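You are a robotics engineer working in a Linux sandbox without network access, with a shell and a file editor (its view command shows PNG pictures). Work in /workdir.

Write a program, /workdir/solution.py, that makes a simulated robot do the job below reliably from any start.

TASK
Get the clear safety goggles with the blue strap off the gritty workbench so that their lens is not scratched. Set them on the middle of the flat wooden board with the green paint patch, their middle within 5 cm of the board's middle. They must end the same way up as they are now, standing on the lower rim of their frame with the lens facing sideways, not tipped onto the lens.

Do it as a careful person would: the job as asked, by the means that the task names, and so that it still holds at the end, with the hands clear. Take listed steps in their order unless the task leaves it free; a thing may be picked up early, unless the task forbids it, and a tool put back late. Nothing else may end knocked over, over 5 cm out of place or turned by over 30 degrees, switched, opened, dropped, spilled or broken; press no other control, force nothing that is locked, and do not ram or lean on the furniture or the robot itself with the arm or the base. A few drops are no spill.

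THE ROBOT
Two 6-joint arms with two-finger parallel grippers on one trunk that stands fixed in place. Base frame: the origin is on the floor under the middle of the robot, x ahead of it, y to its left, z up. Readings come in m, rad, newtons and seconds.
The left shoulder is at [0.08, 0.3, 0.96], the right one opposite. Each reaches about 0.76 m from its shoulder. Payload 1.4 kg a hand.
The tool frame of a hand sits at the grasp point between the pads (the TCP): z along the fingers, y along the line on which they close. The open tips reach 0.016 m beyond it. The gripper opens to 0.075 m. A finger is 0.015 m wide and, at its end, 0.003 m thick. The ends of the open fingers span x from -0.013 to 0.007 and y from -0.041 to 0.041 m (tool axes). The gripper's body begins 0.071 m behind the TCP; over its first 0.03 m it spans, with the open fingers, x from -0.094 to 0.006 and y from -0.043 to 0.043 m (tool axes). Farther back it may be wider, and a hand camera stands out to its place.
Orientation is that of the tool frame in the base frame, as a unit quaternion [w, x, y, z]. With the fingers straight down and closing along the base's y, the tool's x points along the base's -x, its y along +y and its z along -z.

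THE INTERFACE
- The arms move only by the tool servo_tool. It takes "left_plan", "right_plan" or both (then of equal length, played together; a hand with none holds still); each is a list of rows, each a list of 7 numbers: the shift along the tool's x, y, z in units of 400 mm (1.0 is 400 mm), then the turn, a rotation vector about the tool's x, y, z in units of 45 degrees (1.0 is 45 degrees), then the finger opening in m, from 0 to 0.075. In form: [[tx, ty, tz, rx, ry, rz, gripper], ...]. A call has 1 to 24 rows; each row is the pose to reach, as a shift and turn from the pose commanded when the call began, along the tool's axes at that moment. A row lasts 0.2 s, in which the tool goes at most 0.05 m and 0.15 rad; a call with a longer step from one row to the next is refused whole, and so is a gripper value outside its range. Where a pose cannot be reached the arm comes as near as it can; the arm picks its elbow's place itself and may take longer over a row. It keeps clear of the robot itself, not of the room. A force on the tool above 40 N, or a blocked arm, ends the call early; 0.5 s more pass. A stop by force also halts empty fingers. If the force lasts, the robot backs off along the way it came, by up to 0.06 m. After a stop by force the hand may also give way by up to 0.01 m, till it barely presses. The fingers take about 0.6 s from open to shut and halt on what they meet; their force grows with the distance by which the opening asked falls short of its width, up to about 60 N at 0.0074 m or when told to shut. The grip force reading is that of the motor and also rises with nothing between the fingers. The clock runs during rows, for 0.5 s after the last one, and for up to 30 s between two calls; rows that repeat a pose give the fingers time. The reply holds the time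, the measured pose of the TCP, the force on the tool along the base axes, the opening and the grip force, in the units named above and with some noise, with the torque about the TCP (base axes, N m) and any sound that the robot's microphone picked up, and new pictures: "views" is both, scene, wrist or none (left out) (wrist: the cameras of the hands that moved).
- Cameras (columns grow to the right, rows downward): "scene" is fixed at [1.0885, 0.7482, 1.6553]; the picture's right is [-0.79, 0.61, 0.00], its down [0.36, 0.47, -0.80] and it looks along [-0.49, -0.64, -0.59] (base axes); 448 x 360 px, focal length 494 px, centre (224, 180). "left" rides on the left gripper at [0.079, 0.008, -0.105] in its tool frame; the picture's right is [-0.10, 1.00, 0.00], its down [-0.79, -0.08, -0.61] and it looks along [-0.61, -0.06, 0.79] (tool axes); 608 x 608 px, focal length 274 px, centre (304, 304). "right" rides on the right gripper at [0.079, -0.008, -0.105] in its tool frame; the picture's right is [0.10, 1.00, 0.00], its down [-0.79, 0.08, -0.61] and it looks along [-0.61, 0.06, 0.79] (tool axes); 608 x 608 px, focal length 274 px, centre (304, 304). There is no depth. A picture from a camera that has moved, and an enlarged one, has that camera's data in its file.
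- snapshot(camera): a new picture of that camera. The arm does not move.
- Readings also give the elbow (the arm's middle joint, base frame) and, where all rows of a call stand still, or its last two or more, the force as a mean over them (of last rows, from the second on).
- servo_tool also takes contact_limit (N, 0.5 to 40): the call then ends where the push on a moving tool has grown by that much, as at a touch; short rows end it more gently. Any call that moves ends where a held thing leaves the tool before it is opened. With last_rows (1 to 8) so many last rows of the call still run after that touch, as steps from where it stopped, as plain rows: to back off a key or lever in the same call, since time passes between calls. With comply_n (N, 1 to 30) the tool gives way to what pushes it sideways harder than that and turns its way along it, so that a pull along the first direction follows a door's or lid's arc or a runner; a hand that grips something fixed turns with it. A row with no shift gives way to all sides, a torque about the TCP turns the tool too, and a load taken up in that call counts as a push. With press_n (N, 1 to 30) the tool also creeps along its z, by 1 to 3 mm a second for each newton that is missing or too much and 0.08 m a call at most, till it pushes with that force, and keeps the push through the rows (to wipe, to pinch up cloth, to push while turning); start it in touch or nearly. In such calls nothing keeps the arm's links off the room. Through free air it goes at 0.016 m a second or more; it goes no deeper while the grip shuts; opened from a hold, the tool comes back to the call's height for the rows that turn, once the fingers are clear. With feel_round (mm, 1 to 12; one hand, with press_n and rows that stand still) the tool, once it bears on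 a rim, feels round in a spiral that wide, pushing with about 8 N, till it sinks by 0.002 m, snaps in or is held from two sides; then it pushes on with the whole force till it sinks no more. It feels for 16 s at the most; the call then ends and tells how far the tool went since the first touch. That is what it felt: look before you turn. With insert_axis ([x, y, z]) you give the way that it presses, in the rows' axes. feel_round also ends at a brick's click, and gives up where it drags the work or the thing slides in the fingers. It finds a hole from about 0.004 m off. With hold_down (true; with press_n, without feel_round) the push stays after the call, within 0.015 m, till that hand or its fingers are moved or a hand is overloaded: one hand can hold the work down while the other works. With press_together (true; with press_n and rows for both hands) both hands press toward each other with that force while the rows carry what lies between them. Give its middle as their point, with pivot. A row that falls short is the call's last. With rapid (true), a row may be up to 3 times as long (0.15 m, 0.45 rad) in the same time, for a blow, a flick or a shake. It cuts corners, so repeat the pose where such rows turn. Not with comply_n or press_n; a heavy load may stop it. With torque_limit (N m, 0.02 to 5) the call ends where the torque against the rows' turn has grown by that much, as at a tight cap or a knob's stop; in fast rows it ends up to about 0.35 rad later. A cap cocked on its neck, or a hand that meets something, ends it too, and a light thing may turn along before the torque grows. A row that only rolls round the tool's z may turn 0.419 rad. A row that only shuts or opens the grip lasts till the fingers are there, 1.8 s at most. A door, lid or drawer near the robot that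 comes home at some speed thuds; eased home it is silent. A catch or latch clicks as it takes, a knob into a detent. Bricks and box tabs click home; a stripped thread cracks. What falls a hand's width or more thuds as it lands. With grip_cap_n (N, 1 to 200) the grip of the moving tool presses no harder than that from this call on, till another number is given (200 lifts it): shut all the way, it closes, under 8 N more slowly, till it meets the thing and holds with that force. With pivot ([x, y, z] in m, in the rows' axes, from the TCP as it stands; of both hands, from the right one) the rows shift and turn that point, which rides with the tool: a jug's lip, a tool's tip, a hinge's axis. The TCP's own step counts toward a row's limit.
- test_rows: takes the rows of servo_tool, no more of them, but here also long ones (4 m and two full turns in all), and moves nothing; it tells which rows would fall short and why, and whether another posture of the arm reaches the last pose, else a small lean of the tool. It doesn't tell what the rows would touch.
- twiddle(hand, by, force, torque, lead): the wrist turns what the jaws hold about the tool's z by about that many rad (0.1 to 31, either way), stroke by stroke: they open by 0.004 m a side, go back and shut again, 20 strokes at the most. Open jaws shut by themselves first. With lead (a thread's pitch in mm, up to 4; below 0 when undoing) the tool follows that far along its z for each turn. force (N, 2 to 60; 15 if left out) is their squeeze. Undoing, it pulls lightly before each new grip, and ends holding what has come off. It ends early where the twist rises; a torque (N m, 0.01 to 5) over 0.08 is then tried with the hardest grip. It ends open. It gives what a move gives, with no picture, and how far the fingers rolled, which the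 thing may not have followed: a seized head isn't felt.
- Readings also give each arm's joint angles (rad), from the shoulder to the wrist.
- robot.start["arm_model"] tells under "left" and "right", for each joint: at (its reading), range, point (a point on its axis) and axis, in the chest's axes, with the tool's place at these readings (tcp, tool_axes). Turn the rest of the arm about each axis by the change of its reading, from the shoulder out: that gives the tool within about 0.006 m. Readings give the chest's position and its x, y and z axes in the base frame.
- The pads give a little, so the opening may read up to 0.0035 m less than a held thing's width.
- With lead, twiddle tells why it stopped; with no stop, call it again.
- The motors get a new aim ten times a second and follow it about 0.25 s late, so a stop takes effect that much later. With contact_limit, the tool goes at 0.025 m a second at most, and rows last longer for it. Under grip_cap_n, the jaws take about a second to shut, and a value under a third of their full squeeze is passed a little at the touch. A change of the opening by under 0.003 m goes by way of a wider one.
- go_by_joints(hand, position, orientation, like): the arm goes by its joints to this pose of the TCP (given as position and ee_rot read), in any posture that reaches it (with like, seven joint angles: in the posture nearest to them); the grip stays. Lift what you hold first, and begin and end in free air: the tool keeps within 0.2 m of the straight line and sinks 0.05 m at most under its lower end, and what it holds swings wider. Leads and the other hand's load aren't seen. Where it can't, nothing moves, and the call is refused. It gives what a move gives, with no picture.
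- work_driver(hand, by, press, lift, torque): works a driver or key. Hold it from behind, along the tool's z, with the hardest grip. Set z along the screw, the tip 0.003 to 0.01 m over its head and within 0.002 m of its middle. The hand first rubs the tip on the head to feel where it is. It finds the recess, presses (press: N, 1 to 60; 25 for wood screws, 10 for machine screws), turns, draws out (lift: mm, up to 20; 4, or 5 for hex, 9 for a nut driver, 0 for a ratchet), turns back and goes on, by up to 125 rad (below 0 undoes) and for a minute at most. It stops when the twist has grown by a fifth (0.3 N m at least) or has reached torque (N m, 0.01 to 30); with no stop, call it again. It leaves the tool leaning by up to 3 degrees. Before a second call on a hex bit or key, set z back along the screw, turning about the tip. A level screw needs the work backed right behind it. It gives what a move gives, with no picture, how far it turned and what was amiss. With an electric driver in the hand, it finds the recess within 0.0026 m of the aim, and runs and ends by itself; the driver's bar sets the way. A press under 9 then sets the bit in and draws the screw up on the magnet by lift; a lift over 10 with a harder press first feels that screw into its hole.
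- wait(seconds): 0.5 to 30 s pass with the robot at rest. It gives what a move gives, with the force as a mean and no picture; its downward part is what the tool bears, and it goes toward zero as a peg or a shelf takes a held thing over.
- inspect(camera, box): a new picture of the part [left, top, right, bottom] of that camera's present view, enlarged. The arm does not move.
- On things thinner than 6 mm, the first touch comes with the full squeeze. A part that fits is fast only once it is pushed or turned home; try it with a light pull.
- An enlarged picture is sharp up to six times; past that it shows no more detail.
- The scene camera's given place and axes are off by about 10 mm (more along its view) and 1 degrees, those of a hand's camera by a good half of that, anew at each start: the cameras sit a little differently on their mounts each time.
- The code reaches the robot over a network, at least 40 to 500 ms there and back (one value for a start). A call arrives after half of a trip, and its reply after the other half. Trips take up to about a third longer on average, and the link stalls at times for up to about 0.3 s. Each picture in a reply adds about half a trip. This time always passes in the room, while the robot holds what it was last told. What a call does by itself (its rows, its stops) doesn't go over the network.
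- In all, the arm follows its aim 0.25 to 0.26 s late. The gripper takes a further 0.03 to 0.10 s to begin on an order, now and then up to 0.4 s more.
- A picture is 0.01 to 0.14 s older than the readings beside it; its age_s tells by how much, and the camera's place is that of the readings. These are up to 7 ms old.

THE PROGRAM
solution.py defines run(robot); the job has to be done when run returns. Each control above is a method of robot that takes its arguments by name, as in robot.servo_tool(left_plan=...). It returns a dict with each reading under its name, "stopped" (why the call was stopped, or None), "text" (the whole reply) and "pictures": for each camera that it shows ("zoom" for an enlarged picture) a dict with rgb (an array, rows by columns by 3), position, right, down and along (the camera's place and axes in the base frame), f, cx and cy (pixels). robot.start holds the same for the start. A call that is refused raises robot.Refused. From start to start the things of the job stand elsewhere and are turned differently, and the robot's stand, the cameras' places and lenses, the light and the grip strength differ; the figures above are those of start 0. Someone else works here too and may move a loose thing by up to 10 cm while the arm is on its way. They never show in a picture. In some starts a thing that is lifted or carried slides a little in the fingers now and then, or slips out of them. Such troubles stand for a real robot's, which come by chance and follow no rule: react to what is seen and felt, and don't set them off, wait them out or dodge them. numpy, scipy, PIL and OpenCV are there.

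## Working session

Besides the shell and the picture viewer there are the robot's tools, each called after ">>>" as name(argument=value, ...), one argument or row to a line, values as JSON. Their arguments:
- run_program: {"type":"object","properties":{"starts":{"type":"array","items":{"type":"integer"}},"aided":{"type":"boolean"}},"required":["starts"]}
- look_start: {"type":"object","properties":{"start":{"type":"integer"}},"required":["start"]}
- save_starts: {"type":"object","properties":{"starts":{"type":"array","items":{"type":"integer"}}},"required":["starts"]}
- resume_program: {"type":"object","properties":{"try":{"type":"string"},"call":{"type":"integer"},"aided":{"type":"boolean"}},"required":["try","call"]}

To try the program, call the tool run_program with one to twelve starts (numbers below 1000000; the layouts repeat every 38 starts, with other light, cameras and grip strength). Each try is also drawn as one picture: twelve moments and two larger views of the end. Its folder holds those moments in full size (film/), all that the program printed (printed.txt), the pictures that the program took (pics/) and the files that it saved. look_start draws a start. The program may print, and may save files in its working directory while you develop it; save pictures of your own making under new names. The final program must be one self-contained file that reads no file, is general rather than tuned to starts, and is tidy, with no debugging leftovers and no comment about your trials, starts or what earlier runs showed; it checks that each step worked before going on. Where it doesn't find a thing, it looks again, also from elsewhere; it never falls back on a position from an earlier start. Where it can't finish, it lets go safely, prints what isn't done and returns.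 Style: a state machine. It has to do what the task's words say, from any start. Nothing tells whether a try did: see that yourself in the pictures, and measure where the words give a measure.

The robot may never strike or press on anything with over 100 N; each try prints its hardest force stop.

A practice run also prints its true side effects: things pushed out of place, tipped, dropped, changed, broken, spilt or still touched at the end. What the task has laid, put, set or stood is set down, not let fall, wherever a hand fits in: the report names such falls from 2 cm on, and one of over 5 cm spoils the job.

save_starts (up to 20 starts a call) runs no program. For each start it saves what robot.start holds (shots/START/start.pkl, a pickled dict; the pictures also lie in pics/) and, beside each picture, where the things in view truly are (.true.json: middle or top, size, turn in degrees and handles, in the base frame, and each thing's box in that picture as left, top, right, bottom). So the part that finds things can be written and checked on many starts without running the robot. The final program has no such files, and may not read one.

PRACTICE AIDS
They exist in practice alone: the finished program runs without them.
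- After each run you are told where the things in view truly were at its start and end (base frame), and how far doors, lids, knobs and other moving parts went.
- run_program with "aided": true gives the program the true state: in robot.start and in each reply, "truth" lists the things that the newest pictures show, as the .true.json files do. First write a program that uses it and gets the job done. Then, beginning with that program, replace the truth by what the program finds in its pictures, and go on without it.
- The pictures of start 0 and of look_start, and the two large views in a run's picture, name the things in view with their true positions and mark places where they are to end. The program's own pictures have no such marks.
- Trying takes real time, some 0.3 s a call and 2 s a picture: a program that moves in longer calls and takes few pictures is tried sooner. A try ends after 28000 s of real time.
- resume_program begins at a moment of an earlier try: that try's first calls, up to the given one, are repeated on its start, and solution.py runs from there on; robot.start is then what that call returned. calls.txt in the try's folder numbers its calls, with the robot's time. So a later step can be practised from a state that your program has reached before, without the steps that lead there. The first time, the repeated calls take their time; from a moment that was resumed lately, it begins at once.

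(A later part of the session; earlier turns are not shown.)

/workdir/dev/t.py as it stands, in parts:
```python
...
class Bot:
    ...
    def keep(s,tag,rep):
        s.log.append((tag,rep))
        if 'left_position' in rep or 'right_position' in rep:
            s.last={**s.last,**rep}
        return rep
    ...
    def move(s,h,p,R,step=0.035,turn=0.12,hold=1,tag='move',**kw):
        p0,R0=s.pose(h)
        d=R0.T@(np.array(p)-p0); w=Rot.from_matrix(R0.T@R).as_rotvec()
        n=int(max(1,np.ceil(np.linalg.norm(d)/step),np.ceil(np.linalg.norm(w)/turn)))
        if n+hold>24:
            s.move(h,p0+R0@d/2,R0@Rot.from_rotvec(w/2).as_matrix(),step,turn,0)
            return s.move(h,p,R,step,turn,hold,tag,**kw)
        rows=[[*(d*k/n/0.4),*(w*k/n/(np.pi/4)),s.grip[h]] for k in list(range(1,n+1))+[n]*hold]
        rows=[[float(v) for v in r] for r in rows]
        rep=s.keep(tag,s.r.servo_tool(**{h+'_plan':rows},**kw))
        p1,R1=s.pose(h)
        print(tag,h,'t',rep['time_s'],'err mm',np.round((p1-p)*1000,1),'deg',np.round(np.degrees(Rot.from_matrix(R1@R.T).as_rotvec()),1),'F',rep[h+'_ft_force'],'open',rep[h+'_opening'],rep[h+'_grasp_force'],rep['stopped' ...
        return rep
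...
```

```bash
cd /workdir && python3 - <<'E'
import pickle, numpy as np, cv2
rows=[]
for s in (17,16):
    L=dict(pickle.load(open(f'/workdir/runs/006_start{s}/log.pkl','rb')))
    ims=[cv2.resize(L[t]['pictures']['right']['rgb'][60:540,64:544,::-1],(360,360),interpolation=cv2.INTER_AREA) for t in('pre2','at','shut','lift')]
    ims.append(cv2.resize(L['zoom']['pictures']['zoom']['rgb'][...,::-1],(448,360)))
    rows.append(np.hstack(ims))
cv2.imwrite('dev/a.png',np.vstack(rows))
E
```

```text
(no output)
```

View /workdir/dev/a.png

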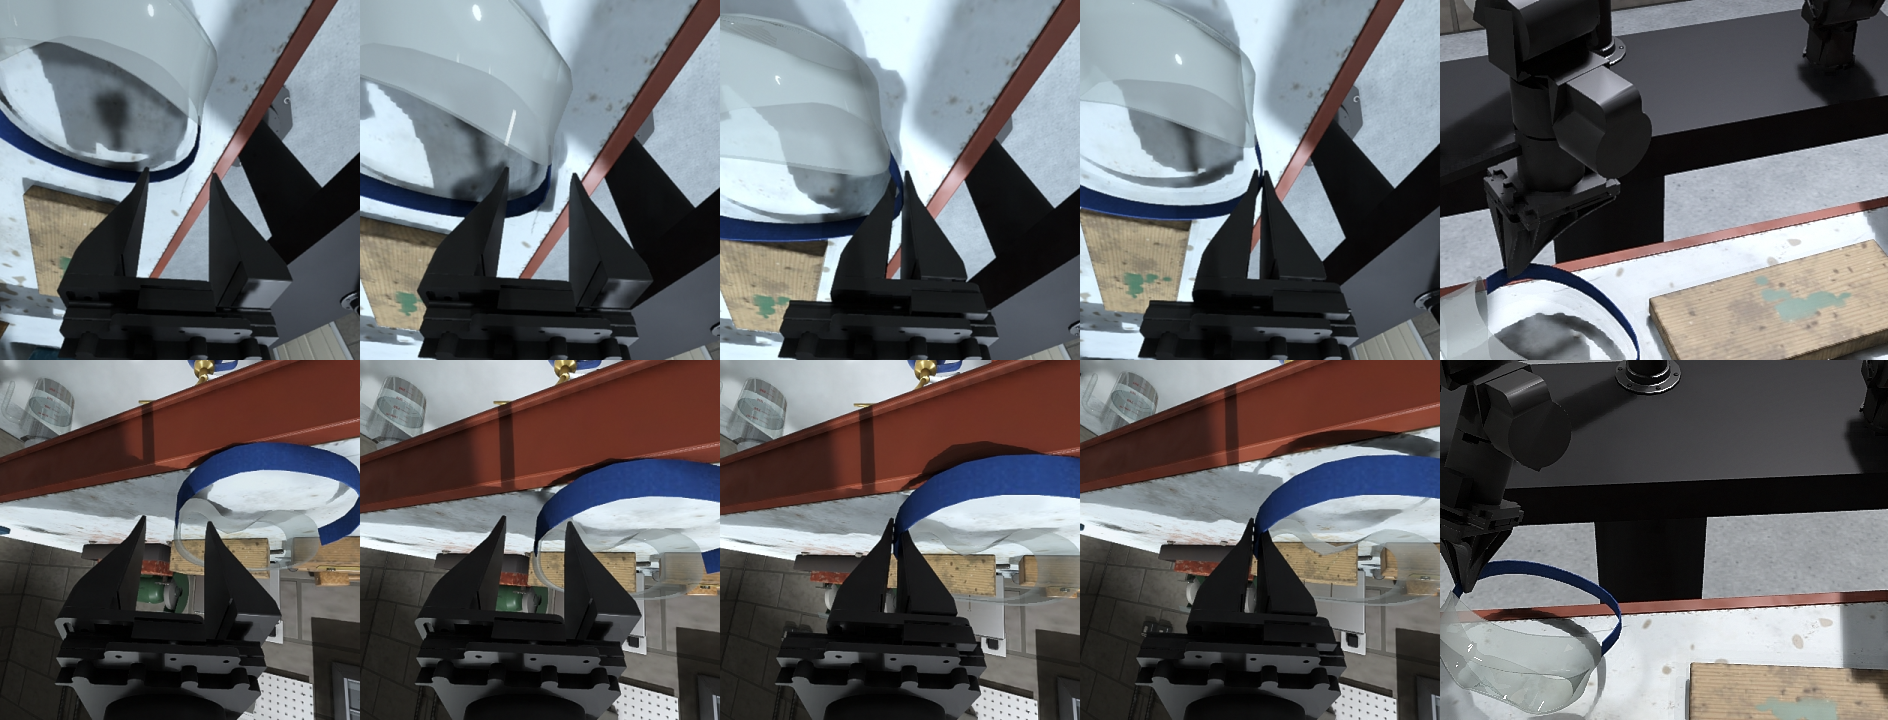

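```bash
cd /workdir && python3 - <<'E'
import pickle, numpy as np, cv2
ims=[]
for s,h in ((4,'right'),(16,'right'),(27,'left'),(31,'left')):
    d=pickle.load(open(f'/workdir/shots/{s}/start.pkl','rb'))
    im=d['pictures'][h]['rgb'][240:440,150:460,::-1]
    im=(255*(im/255.)**0.6).astype(np.uint8)
    ims.append(cv2.resize(im,None,fx=2.5,fy=2.5,interpolation=cv2.INTER_CUBIC))
cv2.imwrite('dev/a.png',np.vstack([np.hstack(ims[:2]),np.hstack(ims[2:])]))
E
```

```text
(no output)
```

View /workdir/dev/a.png

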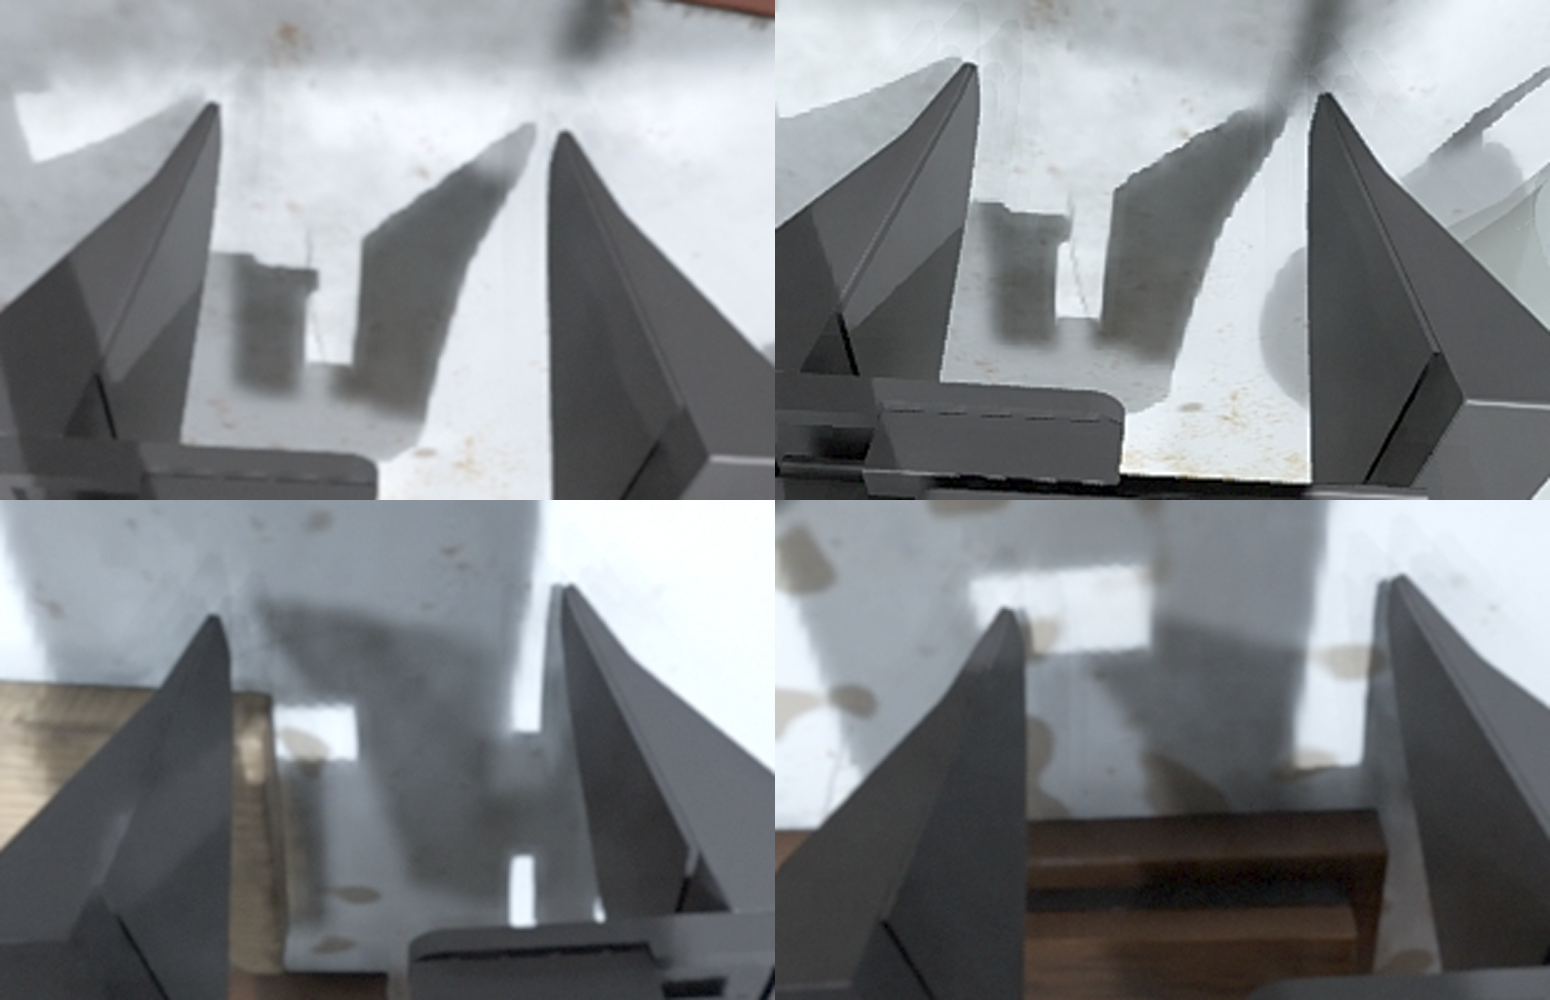

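```bash
cd /workdir && cat > dev/col.py <<'E'
import pickle, glob, os, json, numpy as np, cv2
from scipy.spatial.transform import Rotation as Rot
S=sorted(int(os.path.basename(p)) for p in glob.glob('shots/*'))
def project(pic,P):
    d=P-pic['position']; z=d@pic['along']
    return np.stack([pic['cx']+pic['f']*(d@pic['right'])/z, pic['cy']+pic['f']*(d@pic['down'])/z],-1)
def wb(rgb):
    f=rgb.astype(np.float32); px=f[::3,::3].reshape(-1,3)
    px=px[(px.min(1)>60)&(px.max(1)<245)]
    w=np.ones(3,np.float32)
    for tol in (0.25,0.15,0.1):
        q=px/w; k=(q.max(1)-q.min(1))/q.max(1)<tol
        w=np.median(px[k]/px[k].mean(1,keepdims=True),0)
    return f/w,w
tiles=[]
for s in S:
    d=pickle.load(open(f'shots/{s}/start.pkl','rb')); pic=d['pictures']['scene']
    T={t['name']:t for t in json.load(open(f'shots/{s}/pics/000_scene.true.json'))['things']}
    f,w=wb(pic['rgb']); b=T['old painted board']
    yy,xx=np.meshgrid(np.linspace(-.16,.16,160),np.linspace(-.09,.09,90),indexing='ij')
    P=Rot.from_euler('z',b['yaw'],degrees=True).apply(np.c_[xx.ravel(),yy.ravel(),0*xx.ravel()])+b['centre']+[0,0,0.01]
    uv=project(pic,P).reshape(160,90,2).astype(np.float32)-0.5
    t=cv2.remap(f,uv[...,0],uv[...,1],cv2.INTER_LINEAR)
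    r,g,bl=t[...,0],t[...,1],t[...,2]; sm=r+g+bl+15
    wood=(r-bl)/sm; green=(g-r)/sm
    print(s,np.round(w,2),'wood',np.round(np.percentile(wood[30:130,25:65],[15,50,90]),2),'g-r med',np.round(np.median(green[30:130,25:65]),3),'patch',np.round(np.percentile(green[60:100,30:60],[90]),3),'bench',np.round(np.median(wood[:,:8]),3))
    tiles.append(np.vstack([np.clip(t,0,255)[...,::-1],np.dstack([np.clip(wood*1500,0,255),np.clip((green+0.03)*3000,0,255),0*wood])]).astype(np.uint8))
cv2.imwrite('dev/a.png',np.vstack([np.hstack(tiles[:17]),np.hstack(tiles[17:34])]))
E
python3 dev/col.py
```

```text
0 [0.98 1.   1.03] wood [0.08 0.1  0.11] g-r med -0.043 patch [0.079] bench -0.018
1 [0.97 1.   1.03] wood [0.09 0.11 0.11] g-r med -0.046 patch [0.057] bench 0.022
2 [0.97 1.   1.02] wood [0.06 0.11 0.13] g-r med -0.049 patch [0.066] bench -0.005
4 [0.96 1.   1.04] wood [0.05 0.12 0.15] g-r med -0.052 patch [0.058] bench 0.022
6 [0.94 1.   1.06] wood [0.07 0.11 0.14] g-r med -0.051 patch [0.053] bench 0.003
7 [0.96 0.98 1.06] wood [0.1  0.11 0.12] g-r med -0.049 patch [0.063] bench 0.03
8 [0.87 1.01 1.12] wood [0.09 0.11 0.14] g-r med -0.048 patch [0.076] bench 0.001
9 [0.9  1.01 1.1 ] wood [0.08 0.09 0.1 ] g-r med -0.044 patch [0.04] bench 0.051
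10 [0.99 1.01 0.99] wood [0.07 0.12 0.16] g-r med -0.053 patch [0.058] bench -0.003
11 [1. 1. 1.] wood [0.09 0.11 0.16] g-r med -0.047 patch [0.063] bench 0.016
12 [0.92 1.   1.07] wood [0.09 0.11 0.12] g-r med -0.049 patch [0.071] bench 0.019
13 [0.96 1.   1.05] wood [0.1  0.11 0.12] g-r med -0.048 patch [0.069] bench 0.009
14 [0.98 0.99 1.03] wood [0.09 0.12 0.14] g-r med -0.053 patch [0.067] bench 0.005
15 [0.97 1.01 1.03] wood [0.06 0.09 0.12] g-r med -0.039 patch [0.02] bench -0.001
16 [0.98 1.   1.02] wood [0.05 0.1  0.14] g-r med -0.045 patch [0.02] bench 0.012
17 [0.96 0.99 1.05] wood [0.07 0.09 0.1 ] g-r med -0.04 patch [0.027] bench 0.026
19 [0.9  1.03 1.07] wood [0.08 0.1  0.12] g-r med -0.046 patch [0.044] bench 0.0
20 [0.95 1.   1.05] wood [0.1  0.11 0.12] g-r med -0.05 patch [0.071] bench 0.008
21 [0.96 1.   1.04] wood [0.   0.12 0.14] g-r med -0.051 patch [0.084] bench -0.005
22 [0.95 1.   1.05] wood [0.09 0.11 0.12] g-r med -0.048 patch [0.057] bench 0.008
23 [0.96 1.01 1.03] wood [0.09 0.1  0.15] g-r med -0.046 patch [0.035] bench -0.002
24 [0.96 1.01 1.03] wood [0.09 0.11 0.12] g-r med -0.05 patch [0.06] bench -0.002
25 [1.   1.01 0.99] wood [0.1  0.12 0.12] g-r med -0.049 patch [0.061] bench -0.004
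26 [0.98 1.01 1.01] wood [0.04 0.13 0.16] g-r med -0.059 patch [0.065] bench 0.13
27 [0.93 1.   1.08] wood [0.1  0.12 0.14] g-r med -0.052 patch [0.066] bench 0.025
28 [0.93 1.   1.06] wood [0.03 0.12 0.13] g-r med -0.051 patch [0.087] bench 0.007
29 [0.98 1.01 1.01] wood [0.11 0.13 0.16] g-r med -0.054 patch [0.08] bench 0.01
30 [0.92 0.99 1.09] wood [0.1  0.13 0.14] g-r med -0.058 patch [0.074] bench 0.001
31 [0.93 0.98 1.08] wood [0.1  0.13 0.15] g-r med -0.055 patch [0.08] bench 0.017
32 [0.92 1.02 1.06] wood [0.04 0.11 0.12] g-r med -0.046 patch [0.052] bench -0.001
33 [0.96 1.01 1.03] wood [0.1  0.12 0.13] g-r med -0.051 patch [0.079] bench -0.002
35 [0.97 1.   1.04] wood [0.11 0.12 0.15] g-r med -0.055 patch [0.073] bench 0.001
36 [0.97 1.   1.02] wood [0.07 0.13 0.15] g-r med -0.056 patch [0.073] bench -0.009
37 [0.95 1.   1.06] wood [0.09 0.1  0.14] g-r med -0.046 patch [0.077] bench -0.001
```

View /workdir/dev/a.png

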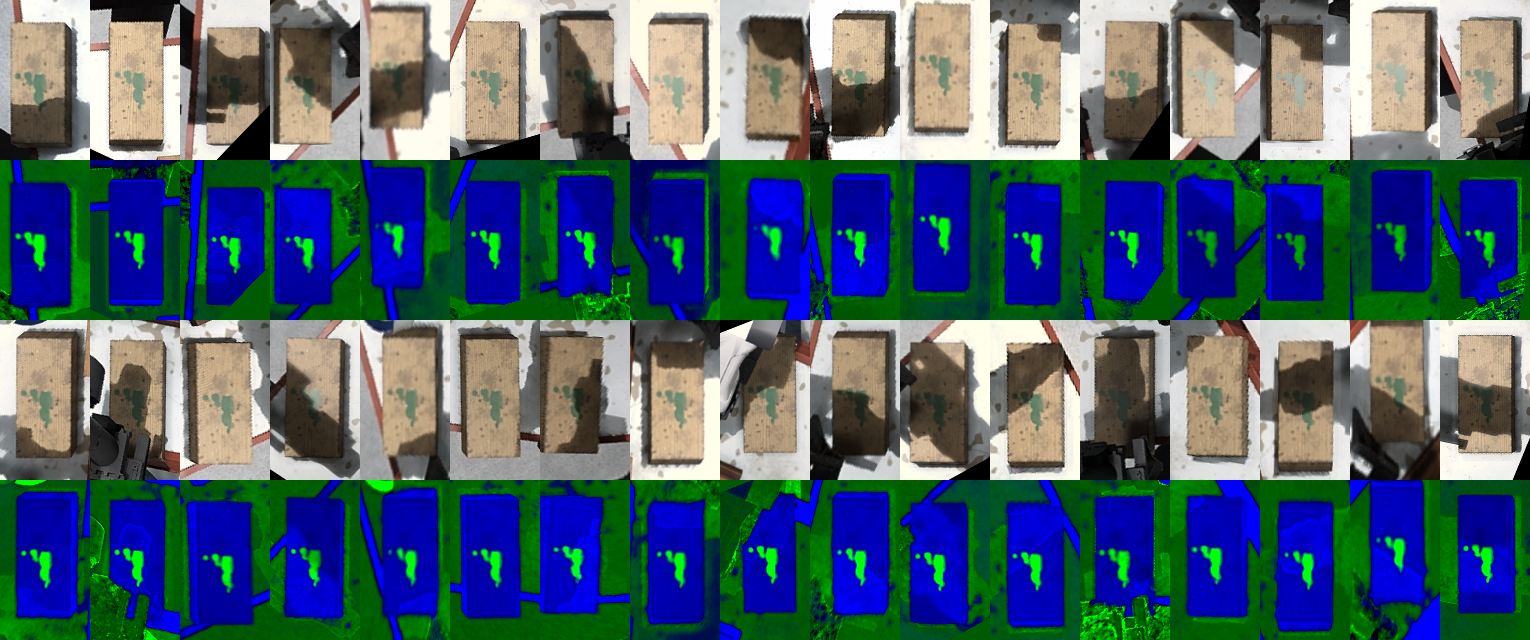

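```bash
mkdir -p /workdir/src && cd /workdir && cat > src/10_geometry.py <<'E'
from dataclasses import dataclass

import cv2
import numpy as np
from scipy.interpolate import CubicSpline
from scipy.ndimage import maximum_filter, uniform_filter1d
from scipy.spatial.transform import Rotation

# ---------------------------------------------------------------------------
# Poses (4 x 4 matrices, base frame unless said otherwise)
# ---------------------------------------------------------------------------

UP = np.array([0.0, 0.0, 1.0])
DEG = np.pi / 180


def pose(position=(0, 0, 0), rotation=np.eye(3)):
    result = np.eye(4)
    result[:3, :3], result[:3, 3] = rotation, position
    return result


def turn(vector):
    return Rotation.from_rotvec(vector).as_matrix()


def turn_between(start, end):
    """Rotation vector that takes the orientation of `start` to that of `end`."""
    return Rotation.from_matrix(end[:3, :3] @ start[:3, :3].T).as_rotvec()


def level_pose(x, y, z, yaw):
    return pose((x, y, z), turn(UP * yaw))


def nudged(frame, change):
    """`frame` shifted by change[:3] and turned about its origin by change[3:]."""
    return pose(frame[:3, 3] + change[:3], turn(change[3:]) @ frame[:3, :3])


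def shifted(frame, shift):
    return pose(frame[:3, 3] + shift, frame[:3, :3])


def transform(frame, points):
    return points @ frame[:3, :3].T + frame[:3, 3]


def yaw_of(frame):
    return np.arctan2(frame[1, 0] - frame[0, 1], frame[0, 0] + frame[1, 1])


def tilt_of(frame):
    return np.arccos(np.clip(frame[2, 2], -1, 1))


def gap(one, other):
    """Distance and angle between two poses."""
    return (np.linalg.norm(one[:3, 3] - other[:3, 3]),
            np.linalg.norm(turn_between(one, other)))


def tool_pose(position, heading, lean):
    """Fingers down, then leant by `lean` toward `heading`; they close level."""
    down = np.diag([-1.0, 1.0, -1.0])
    return pose(position, turn(UP * heading) @ turn([0, -lean, 0]) @ down)


def unit(vectors):
    return vectors / (np.linalg.norm(vectors, axis=-1, keepdims=True) + 1e-12)

E
cat > src/20_vision.py <<'E'

# ---------------------------------------------------------------------------
# Pictures
# ---------------------------------------------------------------------------

BENCH_TOP = 0.86
SEARCH_X, SEARCH_Y, CELL = (0.12, 0.92), (-0.64, 0.64), 0.004


def ramp(values, low, high):
    return np.clip((values - low) / (high - low), 0, 1)


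def white_balanced(rgb):
    """The picture with its near-grey pixels made grey on average."""
    image = rgb.astype(np.float32)
    pixels = image[::3, ::3].reshape(-1, 3)
    pixels = pixels[(pixels.min(1) > 60) & (pixels.max(1) < 245)]
    cast = np.ones(3, np.float32)
    for tolerance in (0.3, 0.15, 0.1):
        plain = pixels / cast
        grey = pixels[np.ptp(plain, axis=1) < tolerance * plain.max(1)]
        if len(grey) > 100:
            cast = np.median(grey / grey.mean(1, keepdims=True), axis=0)
    return np.minimum(image / cast, 255 / cast.max())


def sample(image, pixels):
    """Interpolated values at a (rows, columns, 2) array of pixels; 0 outside."""
    at = np.clip(pixels - 0.5, -10, 2000).astype(np.float32)
    return cv2.remap(image, at[..., 0], at[..., 1], cv2.INTER_LINEAR)


class Picture:
    """A picture sorted into colours, with its camera.

    `mount` is the pose of what carries the camera (the tool, or the camera
    itself) and `slack` how far off that pose may be: three shifts, three turns.
    """

    def __init__(self, shot, mount, slack, offset=np.zeros(3)):
        axes = Rotation.from_matrix(np.c_[shot["right"], shot["down"], shot["along"]])
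        camera = pose(shot["position"] + mount[:3, :3] @ offset, axes.as_matrix())
        self.mount, self.slack = mount, np.asarray(slack)
        self.on_mount = np.linalg.inv(mount) @ camera
        self.f, self.centre = shot["f"], np.array([shot["cx"], shot["cy"]])
        self.size = np.array(shot["rgb"].shape[1::-1])
        self.image = cv2.GaussianBlur(white_balanced(shot["rgb"]), (0, 0), 0.7)
        red, green, blue = cv2.split(self.image)
        total = red + green + blue + 15
        self.blue = ramp((blue - np.maximum(red, green)) / (blue + red + 12), 0.12, 0.26)
        self.paint = ramp((green - red) / total, -0.005, 0.02) * ramp((green - blue) / total, -0.01, 0.005)
        self.wood = (ramp((red - blue) / total, 0.03, 0.07)
                     * ramp((2.5 * (green - blue) - (red - green)) / total, -0.03, 0.01))
        self.dark = ramp(-total, -220, -160) * (1 - self.blue) * (1 - self.wood)

    def camera(self, mount=None):
        return (self.mount if mount is None else mount) @ self.on_mount

    def project(self, points, mount=None):
        """Pixels and depths of points; those behind the camera land far outside."""
        seen = transform(np.linalg.inv(self.camera(mount)), points)
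        depth = np.maximum(seen[..., 2], 1e-3)
        pixels = self.centre + self.f * seen[..., :2] / depth[..., None]
        return np.where(depth[..., None] > 0.01, np.clip(pixels, -5000, 5000), -5000), depth

    def shows(self, pixels, border=0):
        return ((pixels > border) & (pixels < self.size - border)).all(-1)

    def from_above(self, image, height):
        """`image` mapped on to the search grid at that height."""
        x, y = np.meshgrid(np.arange(*SEARCH_X, CELL), np.arange(*SEARCH_Y, CELL), indexing="ij")
        return sample(image, self.project(np.dstack([x, y, np.full_like(x, height)]))[0])

    def painted(self, outlines):
        """Mask of convex outlines given in pixels."""
        mask = np.zeros(self.size[::-1], np.uint8)
        for outline in outlines:
            if outline.min() > -5000:
                corners = cv2.convexHull(np.round((outline - 0.5) * 16).astype(np.int32))
                cv2.fillConvexPoly(mask, corners, 1, shift=4)
        return mask > 0


# ---------------------------------------------------------------------------
# The two things
# ---------------------------------------------------------------------------

class Goggles:
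    """The goggles, recognised by their stiff blue strap.

    The origin lies under their middle on what they stand on; the lens faces -y.
    Places on the strap go by their angle from its back, about that origin.
    """

    name = "goggles"
    END = 1.636
    RADII = [0.077, 0.0786, 0.0821, 0.0847, 0.0859, 0.0826, 0.0773]
    BAND = 0.018
    yaws = np.arange(0, 360, 6) * DEG

    def __init__(self):
        knots = np.linspace(-self.END, self.END, 2 * len(self.RADII) - 1)
        self.radius = CubicSpline(knots, self.RADII[:0:-1] + self.RADII)
        self.line = self.strap(np.linspace(-self.END, self.END, 61))
        plan = [(0, -0.08), (0.04, -0.073), (0.068, -0.055), (0.08, -0.03), (0.08, -0.006)]
        self.frame = np.array([(side * x, y, z) for x, y in plan for side in (-1, 1) for z in (0.0, 0.076)])

    def strap(self, angle):
        """The middle of the band at these angles."""
        x, y = self.radius(angle) * np.sin(angle), self.radius(angle) * np.cos(angle)
        back = y / 0.08
        return np.stack([x, y + 0.002, 0.0357 - 0.0275 * back + 0.0123 * back * (1 - back)], -1)

    def colour(self, picture):
        return picture.blue

    def probes(self, picture):
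        """Pairs of a picture and weighted points that tell a match in the search."""
        band = self.line[::2]
        clear = np.r_[band[::3] * [0.6, 0.6, 1], band[::3] * [1.35, 1.35, 1]]
        thick = cv2.dilate(picture.blue, np.ones((3, 3), np.uint8))
        return [(thick, band, 1 / len(band)), (picture.blue, clear, -0.8 / len(clear))]

    def edges(self, eye):
        """Points on the outline, the outline's direction there, and points inside."""
        along = unit(np.gradient(self.line, axis=0))
        half = UP * self.BAND / 2
        tips = [(self.line[i] + s * half, UP, self.line[j] + s * half)
                for i, j in ((0, 2), (-1, -3)) for s in np.linspace(-0.7, 0.7, 6)]
        tip, tip_along, tip_inside = map(np.array, zip(*tips))
        return (np.r_[self.line + half, self.line - half, tip], np.r_[along, along, tip_along],
                np.r_[self.line, self.line, tip_inside])

    def match(self, picture, place, mount):
        """How well the blue in the picture and the strap at this place agree, up to 1."""
        half = UP * self.BAND / 2
        (top, depth), (foot, _) = (picture.project(transform(place, self.line + h), mount) for h in (half, -half))
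        band = picture.painted(np.stack([top[:-1], top[1:], foot[1:], foot[:-1]], 1))
        behind_frame = picture.painted([picture.project(transform(place, self.frame), mount)[0]])
        blue = picture.blue > 0.5
        margin = int(np.clip(0.002 * picture.f / np.median(depth), 1, 8))
        kernel = np.ones((2 * margin + 1,) * 2, np.uint8)
        near_band, near_blue = (cv2.dilate(m.astype(np.uint8), kernel) > 0 for m in (band, blue))
        labels = cv2.connectedComponents(near_blue.astype(np.uint8))[1]
        touched = blue & np.isin(labels, labels[band & blue])
        agreed = (touched & near_band).sum()
        surplus = (touched & ~near_band).sum()
        lacking = (band & ~near_blue & ~behind_frame & (picture.dark < 0.5)).sum()
        share_seen = (band & blue).sum() / (band.sum() + 1)
        return agreed / (agreed + surplus + lacking + 20) * min(1, share_seen / 0.3)


class Board:
    """The painted board; the origin lies under its middle, its length along y."""

    name = "board"
    HALF = np.array([0.055, 0.12, 0.0])
    THICK = 0.02
    yaws = np.arange(0, 180, 5) * DEG

    def __init__(self):
        def grid(xs, ys):
            return np.array([(x, y, self.THICK) for x in xs for y in ys])

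        self.face = grid(np.linspace(-0.048, 0.048, 4), np.linspace(-0.112, 0.112, 9))
        self.patch = grid(np.linspace(-0.02, 0.02, 5), np.linspace(-0.03, 0.03, 7))
        self.around = np.r_[grid((-0.075, 0.075), np.linspace(-0.11, 0.11, 8)),
                            grid(np.linspace(-0.045, 0.045, 5), (-0.14, 0.14))]

    def colour(self, picture):
        return np.maximum(picture.wood, picture.paint)

    def probes(self, picture):
        return [(self.colour(picture), self.face, 1 / len(self.face)),
                (picture.wood, self.around, -0.7 / len(self.around)),
                (picture.paint, self.patch, 0.5 / len(self.patch))]

    def edges(self, eye):
        """The outline seen from `eye`: the foot of the near sides, the top of the far ones."""
        points, along, inside = [], [], []
        for out in np.array([(1, 0, 0), (-1, 0, 0), (0, 1, 0), (0, -1, 0)], float):
            way = np.cross(UP, out)
            half = abs(way) @ self.HALF - 0.007
            near = (eye - out * self.HALF) @ out > 0
            for step in np.linspace(-half, half, 24):
                top = out * self.HALF + way * step + UP * self.THICK
                points.append(top - UP * (self.THICK - 0.001 if near else 0.001))
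                along.append(way)
                inside.append(top - out * 0.02)
        return np.array(points), np.array(along), np.array(inside)

    def match(self, picture, place, mount):
        """How well the picture agrees with the board at this place, up to 1."""
        def share(image, points):
            pixels = picture.project(transform(place, points), mount)[0]
            open_view = picture.shows(pixels) * (1 - sample(picture.dark, pixels[None])[0])
            return (sample(image, pixels[None])[0] * open_view).sum() / max(open_view.sum(), 0.5 * len(points))

        beside = self.around * [1, 1, 0]
        clear = 1 - min(share(picture.wood, self.around), share(picture.wood, beside))
        painted = min(1, share(picture.paint, self.patch) / 0.12)
        return share(self.colour(picture), self.face) * min(1, clear / 0.7) * (0.4 + 0.6 * painted)


GOGGLES, BOARD = Goggles(), Board()


# ---------------------------------------------------------------------------
# Finding things in pictures
# ---------------------------------------------------------------------------

@dataclass
class Sighting:
    place: np.ndarray       # the thing's pose
    mount: np.ndarray       # the pose of the camera's mount that goes with it
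    match: float

    @property
    def relative(self):
        return np.linalg.inv(self.mount) @ self.place


def guesses(thing, picture, height, count):
    """The level poses at this height that suit the picture best, on a coarse grid."""
    pad = 40
    layers = []
    for image, points, weight in thing.probes(picture):
        levels = np.round(points[:, 2] / 0.005) * 0.005
        for level in np.unique(levels):
            layer = np.pad(picture.from_above(image, height + level) * weight, pad)
            layers.append((layer.astype(np.float32), points[levels == level]))
    rows, columns = np.array(layers[0][0].shape) - 2 * pad
    score = np.zeros((len(thing.yaws), rows, columns), np.float32)
    for plane, yaw in zip(score, thing.yaws):
        for layer, points in layers:
            for i, j in np.round((points @ turn(UP * yaw).T)[:, :2] / CELL).astype(int) + pad:
                plane += layer[i:i + rows, j:j + columns]
    peaks = np.argwhere((score >= maximum_filter(score, (5, 7, 7), mode="wrap")) & (score > 0.2))
    found = []
    for k, i, j in peaks[np.argsort(-score[tuple(peaks.T)])][:20 * count]:
        place = level_pose(SEARCH_X[0] + i * CELL, SEARCH_Y[0] + j * CELL, height, thing.yaws[k])
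        if all(np.any(np.array(gap(place, other)) > (0.02, 10 * DEG)) for other in found):
            found.append(place)
    return found[:count]


def seek_edges(picture, colour, pixels, normals, reach, width):
    """How far along each normal the colour ends, and whether it clearly does."""
    steps = np.arange(-reach - 5, reach + 5.1, 0.5)
    line = pixels[:, None] + normals[:, None] * steps[None, :, None]
    inside = uniform_filter1d(sample(colour, line), 5, axis=1)
    drop = np.roll(inside, 4, axis=1) - np.roll(inside, -4, axis=1)
    rough = np.argmax(np.where(abs(steps) <= reach, drop * (1 - 0.4 * abs(steps) / reach), -1), axis=1)
    rows = np.arange(len(pixels))
    change = np.linalg.norm(np.gradient(sample(picture.image, line), axis=1), axis=2)
    weight = change ** 4 * (abs(steps[None] - steps[rough, None]) <= 2) + 1e-9 * (steps == steps[rough, None])
    found = (weight * steps).sum(1) / weight.sum(1)
    beyond = line[rows, np.minimum(rough + 8, len(steps) - 1)]
    hidden = sample(picture.dark, beyond[None])[0] > 0.5
    return found, (drop[rows, rough] > 0.45) & picture.shows(beyond, 3) & (width > 1) & ~hidden


def fit(thing, picture, guess, slack, mount=None, reach=0.016):
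    """Fits the thing's outline, moving both it and the camera within their slack."""
    mount = picture.mount if mount is None else mount
    colour = thing.colour(picture)
    prior = 1 / np.r_[slack, picture.slack] ** 2
    change = np.zeros(12)
    for stage in range(12):
        place, carrier = nudged(guess, change[:6]), nudged(mount, change[6:])
        camera = picture.camera(carrier)
        local, along, inner = thing.edges(transform(np.linalg.inv(place), camera[:3, 3]))
        points = transform(place, local)
        pixels, depth = picture.project(points, carrier)
        way = unit(picture.project(transform(place, local + 0.001 * along), carrier)[0] - pixels)
        normals = np.c_[-way[:, 1], way[:, 0]]
        width = ((pixels - picture.project(transform(place, inner), carrier)[0]) * normals).sum(1)
        normals *= np.sign(width)[:, None]
        scale = picture.f / np.maximum(depth, 0.08)
        span = max(0.003, reach * 0.75 ** stage)
        error, clear = seek_edges(picture, colour, pixels, normals,
                                  np.clip(round(span * np.median(scale)), 3, 60), abs(width))
        rays = (pixels - picture.centre) / picture.f
        slope = np.c_[normals, -(normals * rays).sum(1)] @ camera[:3, :3].T * (picture.f / depth)[:, None]
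        jacobian = np.c_[slope, np.cross(points - place[:3, 3], slope),
                         -slope, -np.cross(points - carrier[:3, 3], slope)]
        step = np.zeros(12)
        for _ in range(3):
            misfit = (error - jacobian @ step) / (0.3 * span * scale + 0.3)
            weight = clear / (1 + misfit ** 2) ** 2 / (0.5 * span * scale + 0.5) ** 2
            step = np.linalg.solve(jacobian.T @ (jacobian * weight[:, None]) + np.diag(prior),
                                   jacobian.T @ (weight * error) - prior * change)
        change += step
    place, carrier = nudged(guess, change[:6]), nudged(mount, change[6:])
    return Sighting(place, carrier, thing.match(picture, place, carrier))

E
cat > dev/lib.py <<'E'
import pickle, glob, os, json, time
for _f in sorted(glob.glob('/workdir/src/[0-9]*.py')): exec(compile(open(_f).read(),_f,'exec'))
np.set_printoptions(suppress=True,linewidth=200)
def tool_of(rep,h):
    q=rep[h+'_ee_rot']; return pose(rep[h+'_position'],Rotation.from_quat([*q[1:],q[0]]).as_matrix())
def true_place(things,name):
    t=[x for x in things if x['name']==name]
    if not t: return None
    t=t[0]; return level_pose(t['centre'][0],t['centre'][1],t['centre'][2]-(0.037 if 'gog' in name else 0.01),np.radians(t['yaw']))
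def draw(thing,pic,s,im=None,col=(0,0,255)):
    im=np.clip(pic.image,0,255).astype(np.uint8)[...,::-1].copy() if im is None else im
    e=thing.edges(transform(np.linalg.inv(s.place),pic.camera(s.mount)[:3,3]))[0]
    for u in pic.project(transform(s.place,e),s.mount)[0]: cv2.circle(im,(int(u[0]),int(u[1])),1,col,-1)
    return im
def sheet(ims,n,size,path='/workdir/dev/a.png'):
    ims=[cv2.resize(i,size,interpolation=cv2.INTER_AREA) for i in ims]
    while len(ims)%n: ims.append(np.zeros_like(ims[0]))
    cv2.imwrite(path,np.vstack([np.hstack(ims[k:k+n]) for k in range(0,len(ims),n)]))
def scene_pic(shot): return Picture(shot,pose(shot['position']),[0.008]*3+[0.7*DEG]*3)
FLAT=np.array([0.02,0.02,0.001,0.5*DEG,0.5*DEG,10*DEG])
def err(a,b,mod=360):
    return np.round((a[:3,3]-b[:3,3])*1000,0), round((np.degrees(yaw_of(a)-yaw_of(b))+mod/2)%mod-mod/2,1)
E
cat > dev/t_scene.py <<'E'
exec(open('/workdir/dev/lib.py').read())
S=sorted(int(os.path.basename(p)) for p in glob.glob('shots/*'))
for s in S:
    d=pickle.load(open(f'shots/{s}/start.pkl','rb')); T=json.load(open(f'shots/{s}/pics/000_scene.true.json'))['things']
    pic=scene_pic(d['pictures']['scene']); out=[s]
    for thing,name,mod in ((GOGGLES,'safety goggles',360),(BOARD,'old painted board',180)):
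        t0=time.time()
        G=guesses(thing,pic,BENCH_TOP,5); t1=time.time()
        F=[fit(thing,pic,g,FLAT) for g in G]
        if not F: out+=['none']; continue
        b=max(F,key=lambda f:f.match); tp=true_place(T,name)
        wrong=[f.match for f in F if gap(f.place,tp)[0]>0.04 or abs(err(f.place,tp,mod)[1])>15]
        out+=['|',*err(b.place,tp,mod),round(b.match,2),'wrong',round(max(wrong+[0]),2)]
    print(*out,round(t1-t0,2),round(time.time()-t1,2))
E
python3 dev/t_scene.py
```

```text
0 | [-16.   2.   0.] -1.4 0.93 wrong 0.32 | [-6. 16.  0.] 0.1 0.99 wrong 0.32 1.32 0.42
1 | [ 4. -4.  0.] 0.8 0.92 wrong 0.59 | [ 5. -4. -0.] -0.0 0.99 wrong 0.64 1.4 0.43
2 | [10. 11. -0.] -4.7 0.78 wrong 0.31 | [ 8.  6. -0.] 0.1 0.76 wrong 0.37 1.24 0.26
4 | [-7. -3. -0.] 0.4 0.33 wrong 0.11 | [-2. -4. -0.] 0.3 1.0 wrong 0.37 1.49 0.26
6 none | [-21. -12.  -0.] -0.8 0.98 wrong 0.37 1.21 0.38
7 | [-3.  3.  0.] -0.4 0.94 wrong 0.22 | [-6.  0. -0.] -0.8 1.0 wrong 0.35 1.46 0.44
8 | [-2.  2.  0.] -3.3 0.88 wrong 0.3 | [7. 5. 0.] 0.0 0.93 wrong 0.62 1.33 0.42
9 | [1. 1. 0.] -1.8 0.81 wrong 0.13 | [1. 2. 0.] -0.4 0.94 wrong 0.44 1.44 0.36
10 | [-1. 13. -0.] -5.5 0.3 wrong 0.05 | [-10.  22.  -0.] 1.6 0.96 wrong 0.37 1.29 0.27
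11 | [ 0.  5. -0.] -0.3 0.9 wrong 0.58 | [ 6.  2. -0.] 0.9 1.0 wrong 0.35 1.54 0.42
12 | [-30. 736.   0.] 87.4 0.04 wrong 0.04 | [4. 3. 0.] 0.1 1.0 wrong 0.42 1.42 0.43
13 | [-1.  2. -0.] -0.6 0.83 wrong 0.1 | [-1.  5. -0.] 0.4 0.99 wrong 0.51 1.5 0.39
14 | [14. -1.  0.] 1.6 0.86 wrong 0.51 | [16.  5.  0.] 0.9 1.0 wrong 0.35 1.38 0.37
15 | [-1. -7. -0.] -0.5 0.43 wrong 0.12 | [ 2. -6. -0.] -0.9 0.97 wrong 0.7 1.28 0.4
16 | [ 7. -6. -0.] -1.5 0.91 wrong 0.19 | [ 8. -3. -0.] 0.1 0.97 wrong 0.75 1.54 0.39
17 | [  9. -19.   0.] 0.5 0.85 wrong 0.35 | [ 13. -12.  -0.] 0.5 0.99 wrong 0.65 1.45 0.42
19 | [-0. -1.  0.] -1.6 0.86 wrong 0.45 | [-0.  2. -0.] -0.3 0.99 wrong 0.53 1.49 0.49
20 | [  3. -11.   0.] 0.1 0.93 wrong 0.7 | [  7. -10.   0.] 0.9 1.0 wrong 0.56 1.4 0.38
21 | [ 4.  8. -0.] -1.4 0.91 wrong 0.27 | [ 7. -4. -0.] 0.8 0.71 wrong 0.38 1.38 0.33
22 | [  0. -14.   0.] 0.1 0.86 wrong 0.47 | [ -1. -16.   0.] -0.8 1.0 wrong 0.54 1.44 0.45
23 | [-1. -4.  0.] -1.0 0.87 wrong 0.18 | [-4. -0.  0.] 1.1 0.99 wrong 0.68 1.19 0.43
24 | [-9.  1. -0.] -20.5 0.58 wrong 0.58 | [12. -5. -0.] -0.7 1.0 wrong 0.39 1.65 0.3
25 | [-1. -2.  0.] -0.8 0.88 wrong 0.5 | [ 5. -2. -0.] -0.6 1.0 wrong 0.7 1.44 0.41
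26 | [  9. -11.  -0.] -0.8 0.93 wrong 0.19 | [  6. -17.  -0.] 1.2 0.93 wrong 0.34 1.54 0.34
27 | [-6.  7. -0.] 1.2 0.62 wrong 0.25 | [-6.  3. -0.] -0.0 0.99 wrong 0.5 1.47 0.36
28 | [-9. -8. -0.] -1.4 0.75 wrong 0.28 | [-7. -7. -0.] -0.8 0.91 wrong 0.37 1.55 0.4
29 | [ 3. -2.  0.] -0.5 0.86 wrong 0.45 | [ 7. -1. -0.] 0.2 0.99 wrong 0.73 1.29 0.36
30 | [ 2. 12.  0.] -0.5 0.81 wrong 0.13 | [-8. 13. -0.] 0.3 0.66 wrong 0.39 1.62 0.36
31 | [-4. -5.  0.] 1.0 0.7 wrong 0.27 | [ 5. -9.  0.] -0.3 1.0 wrong 0.43 1.42 0.39
32 | [ 9. -5.  0.] 0.5 0.87 wrong 0.53 | [ 2. -4. -0.] 0.3 0.71 wrong 0.35 1.45 0.45
33 | [-2.  8.  0.] -0.9 0.7 wrong 0.36 | [-0. 14. -0.] -0.1 1.0 wrong 0.38 1.5 0.35
35 | [  3. -15.   0.] -1.0 0.79 wrong 0.53 | [  4. -17.   0.] 0.2 1.0 wrong 0.37 1.58 0.39
36 | [-18. -22.   0.] -2.7 0.33 wrong 0.21 | [-10. -17.  -0.] -0.9 1.0 wrong 0.36 1.36 0.45
37 | [ -5. -12.   0.] 0.4 0.93 wrong 0.21 | [ -3. -10.  -0.] -0.0 0.99 wrong 0.67 1.41 0.47
```

```bash
cd /workdir && cat > dev/fingers.py <<'E'
exec(open('/workdir/dev/lib.py').read())
from scipy.optimize import least_squares
S=sorted(int(os.path.basename(p)) for p in glob.glob('shots/*'))
HAND=[0.004]*3+[3*DEG]*3
D=[]
for s in S:
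    d=pickle.load(open(f'shots/{s}/start.pkl','rb'))
    for h in('left','right'):
        p=Picture(d['pictures'][h],tool_of(d,h),HAND); D.append((s,h,p,d[h+'_opening'],np.log(p.image.sum(2)+30)))
def back(pic,uv,axis,val,off):
    T=pic.on_mount; o=T[:3,3]+off; r=T[:3,:3]@np.r_[(np.array(uv)-pic.centre)/pic.f,1]
    return o+r*(val-o[axis])/r[axis]
px=lambda x,y:(150+(x-775)/2.5,240+y/2.5)
pic=[d for d in D if d[0]==16 and d[1]=='right'][0][2]
def model(off):
    inner=[back(pic,px(*p),1,-0.0375,off) for p in [(976,68),(979,100),(975,150),(946,350)]]
    outer=[back(pic,px(*p),0,x,off) for p,x in [((964,65),0.006),((915,138),0.004),((790,242),0.002)]]
    return np.array(inner[::-1]+outer)*[1,-1,1]-[0,0.0375,0]
def outline(M,opening,n=8):
    t=(np.arange(n)+0.5)[:,None,None]/n
    P=(M[:-1]*(1-t)+M[1:]*t); W=np.broadcast_to(M[1:]-M[:-1],P.shape)
    P=P.reshape(-1,3)+[0,opening/2,0]; W=W.reshape(-1,3)
    return np.r_[P,P*[1,-1,1]],np.r_[W,-W*[1,-1,1]]
def calib(p,opening,L,M):
    P,W=outline(M,opening); I=np.eye(4)
    n=unit(p.project(P+0.01*W,I)[0]-p.project(P,I)[0])[:,::-1]*[-1,1]
    best=np.zeros(3)
    for step,cnt,wid in((0.0015,12,3),(0.0004,6,1.2)):
        g=np.arange(-cnt,cnt+1)*step; O=best+np.stack(np.meshgrid(g,g,g),-1).reshape(-1,3)
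        uv=p.project(P[None]-O[:,None],I)[0]
        sc=np.clip(sample(L,uv+wid*n)-sample(L,uv-wid*n),-0.3,0.6).mean(1)
        best=O[np.argmax(sc)]
    return best,sc.max()
off=np.zeros(3)
for it in range(3):
    M=model(off); R=[calib(p,o,L,M) for s,h,p,o,L in D]
    O=np.array([r[0] for r in R]); sc=np.array([r[1] for r in R]); ok=sc>0.25
    m=O[ok].mean(0); print(np.round(m*1000,1),'sd',np.round(O[ok].std(0)*1000,1),ok.sum(),np.round(np.sort(sc)[[0,3,8,20,40]],2),np.round(O[ok][::2].mean(0)*1000,1)); off=off-m
print(repr(np.round(M,4)))
ims=[]
for k in list(np.argsort(sc)[:6])+list(np.argsort(sc)[-2:]):
    s,h,p,o,L=D[k]; im=(255*(p.image/255)**0.6).astype(np.uint8)[...,::-1].copy()
    for u in p.project(outline(M,o)[0]-O[k],np.eye(4))[0]: cv2.circle(im,(int(u[0]),int(u[1])),1,(0,0,255),-1)
    ims.append(im[230:440,130:480]); print(s,h,O[k]*1000,sc[k])
sheet(ims,4,(420,252))
E
python3 dev/fingers.py
```

```text
[nan nan nan] sd [nan nan nan] 0 [0.05 0.06 0.07 0.08 0.11] [nan nan nan]
[nan nan nan] sd [nan nan nan] 0 [0. 0. 0. 0. 0.] [nan nan nan]
[nan nan nan] sd [nan nan nan] 0 [0. 0. 0. 0. 0.] [nan nan nan]
array([[nan, nan, nan],
       [nan, nan, nan],
       [nan, nan, nan],
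       [nan, nan, nan],
       [nan, nan, nan],
       [nan, nan, nan],
       [nan, nan, nan]])
0 left [-20.4 -20.4 -20.4] 0.0
0 right [-20.4 -20.4 -20.4] 0.0
1 left [-20.4 -20.4 -20.4] 0.0
1 right [-20.4 -20.4 -20.4] 0.0
2 left [-20.4 -20.4 -20.4] 0.0
2 right [-20.4 -20.4 -20.4] 0.0
37 left [-20.4 -20.4 -20.4] 0.0
37 right [-20.4 -20.4 -20.4] 0.0/workdir/dev/fingers.py:38: RuntimeWarning: Mean of empty slice.
  m=O[ok].mean(0); print(np.round(m*1000,1),'sd',np.round(O[ok].std(0)*1000,1),ok.sum(),np.round(np.sort(sc)[[0,3,8,20,40]],2),np.round(O[ok][::2].mean(0)*1000,1)); off=off-m
numpy/_core/_methods.py:136: RuntimeWarning: invalid value encountered in divide
  ret = um.true_divide(
numpy/_core/_methods.py:222: RuntimeWarning: Degrees of freedom <= 0 for slice
  ret = _var(a, axis=axis, dtype=dtype, out=out, ddof=ddof,
numpy/_core/_methods.py:180: RuntimeWarning: invalid value encountered in divide
  arrmean = um.true_divide(arrmean, div, out=arrmean,
numpy/_core/_methods.py:211: RuntimeWarning: invalid value encountered in divide
  ret = um.true_divide(
```

View /workdir/dev/a.png

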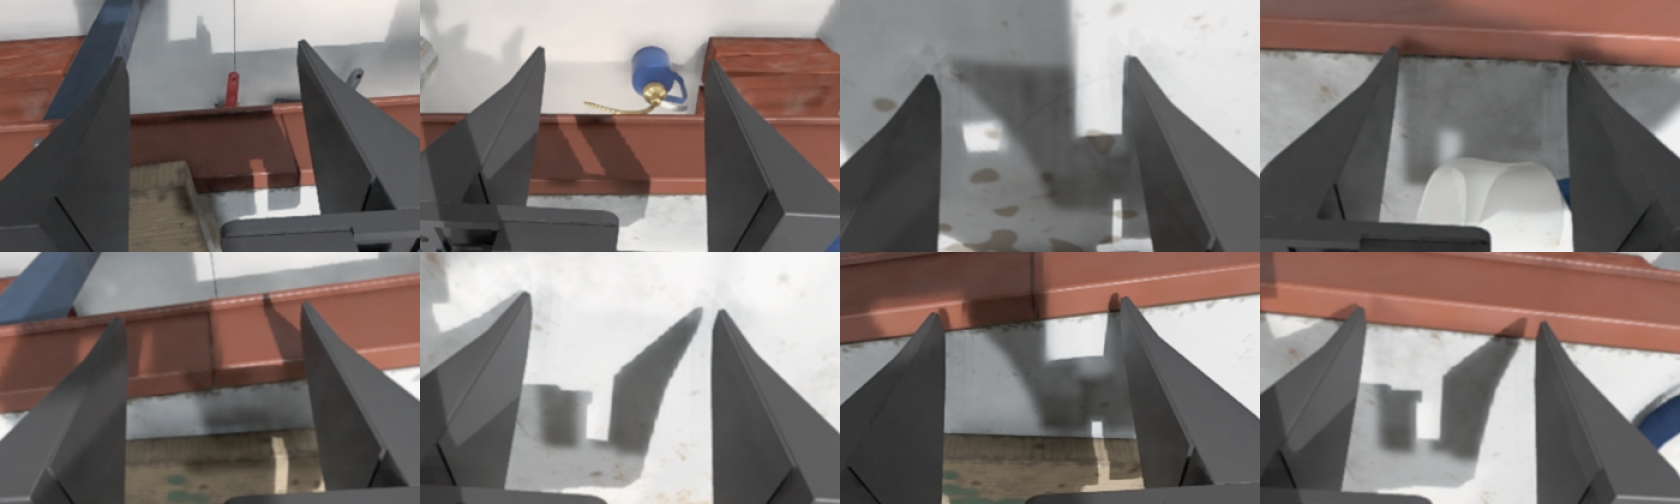

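```bash
cd /workdir && sed -i 's/\[:,::-1\]\*\[-1,1\]/[:,::-1]*[1,-1]/' dev/fingers.py && python3 dev/fingers.py 2>&1 | tail -22
```

```text
[-0.1  0.2 -1. ] sd [6.  3.5 6.9] 58 [0.15 0.18 0.23 0.34 0.41] [-0.7  0.4 -1.1]
[ 0.5  0.2 -0.7] sd [6.  3.5 6.9] 58 [0.15 0.18 0.22 0.34 0.4 ] [-0.2  0.4 -0.9]
[ 0.4  0.1 -0.7] sd [6.  3.5 7. ] 58 [0.15 0.18 0.22 0.34 0.41] [-0.2  0.4 -0.8]
array([[-0.032 ,  0.    , -0.0237],
       [-0.0093,  0.    ,  0.0089],
       [-0.0012,  0.    ,  0.0153],
       [ 0.0066,  0.    ,  0.0148],
       [ 0.006 ,  0.0028,  0.0166],
       [ 0.004 ,  0.0064, -0.0061],
       [ 0.002 ,  0.0178, -0.0311]])
33 right [-7.5  9.  13.1] 0.14723982
13 right [ 1.5 -1.5 12.5] 0.16570461
27 right [19.6  5.3 12.1] 0.17371494
17 right [ 8.6 -0.4 -2.2] 0.1791373
7 right [-11.3  -1.5  18.5] 0.18035124
8 right [1.5 1.5 0.1] 0.19304585
15 right [10.2 -4.5 -4.6] 0.5125871
4 right [ 9.7 -1.9 -3.3] 0.5541548
```

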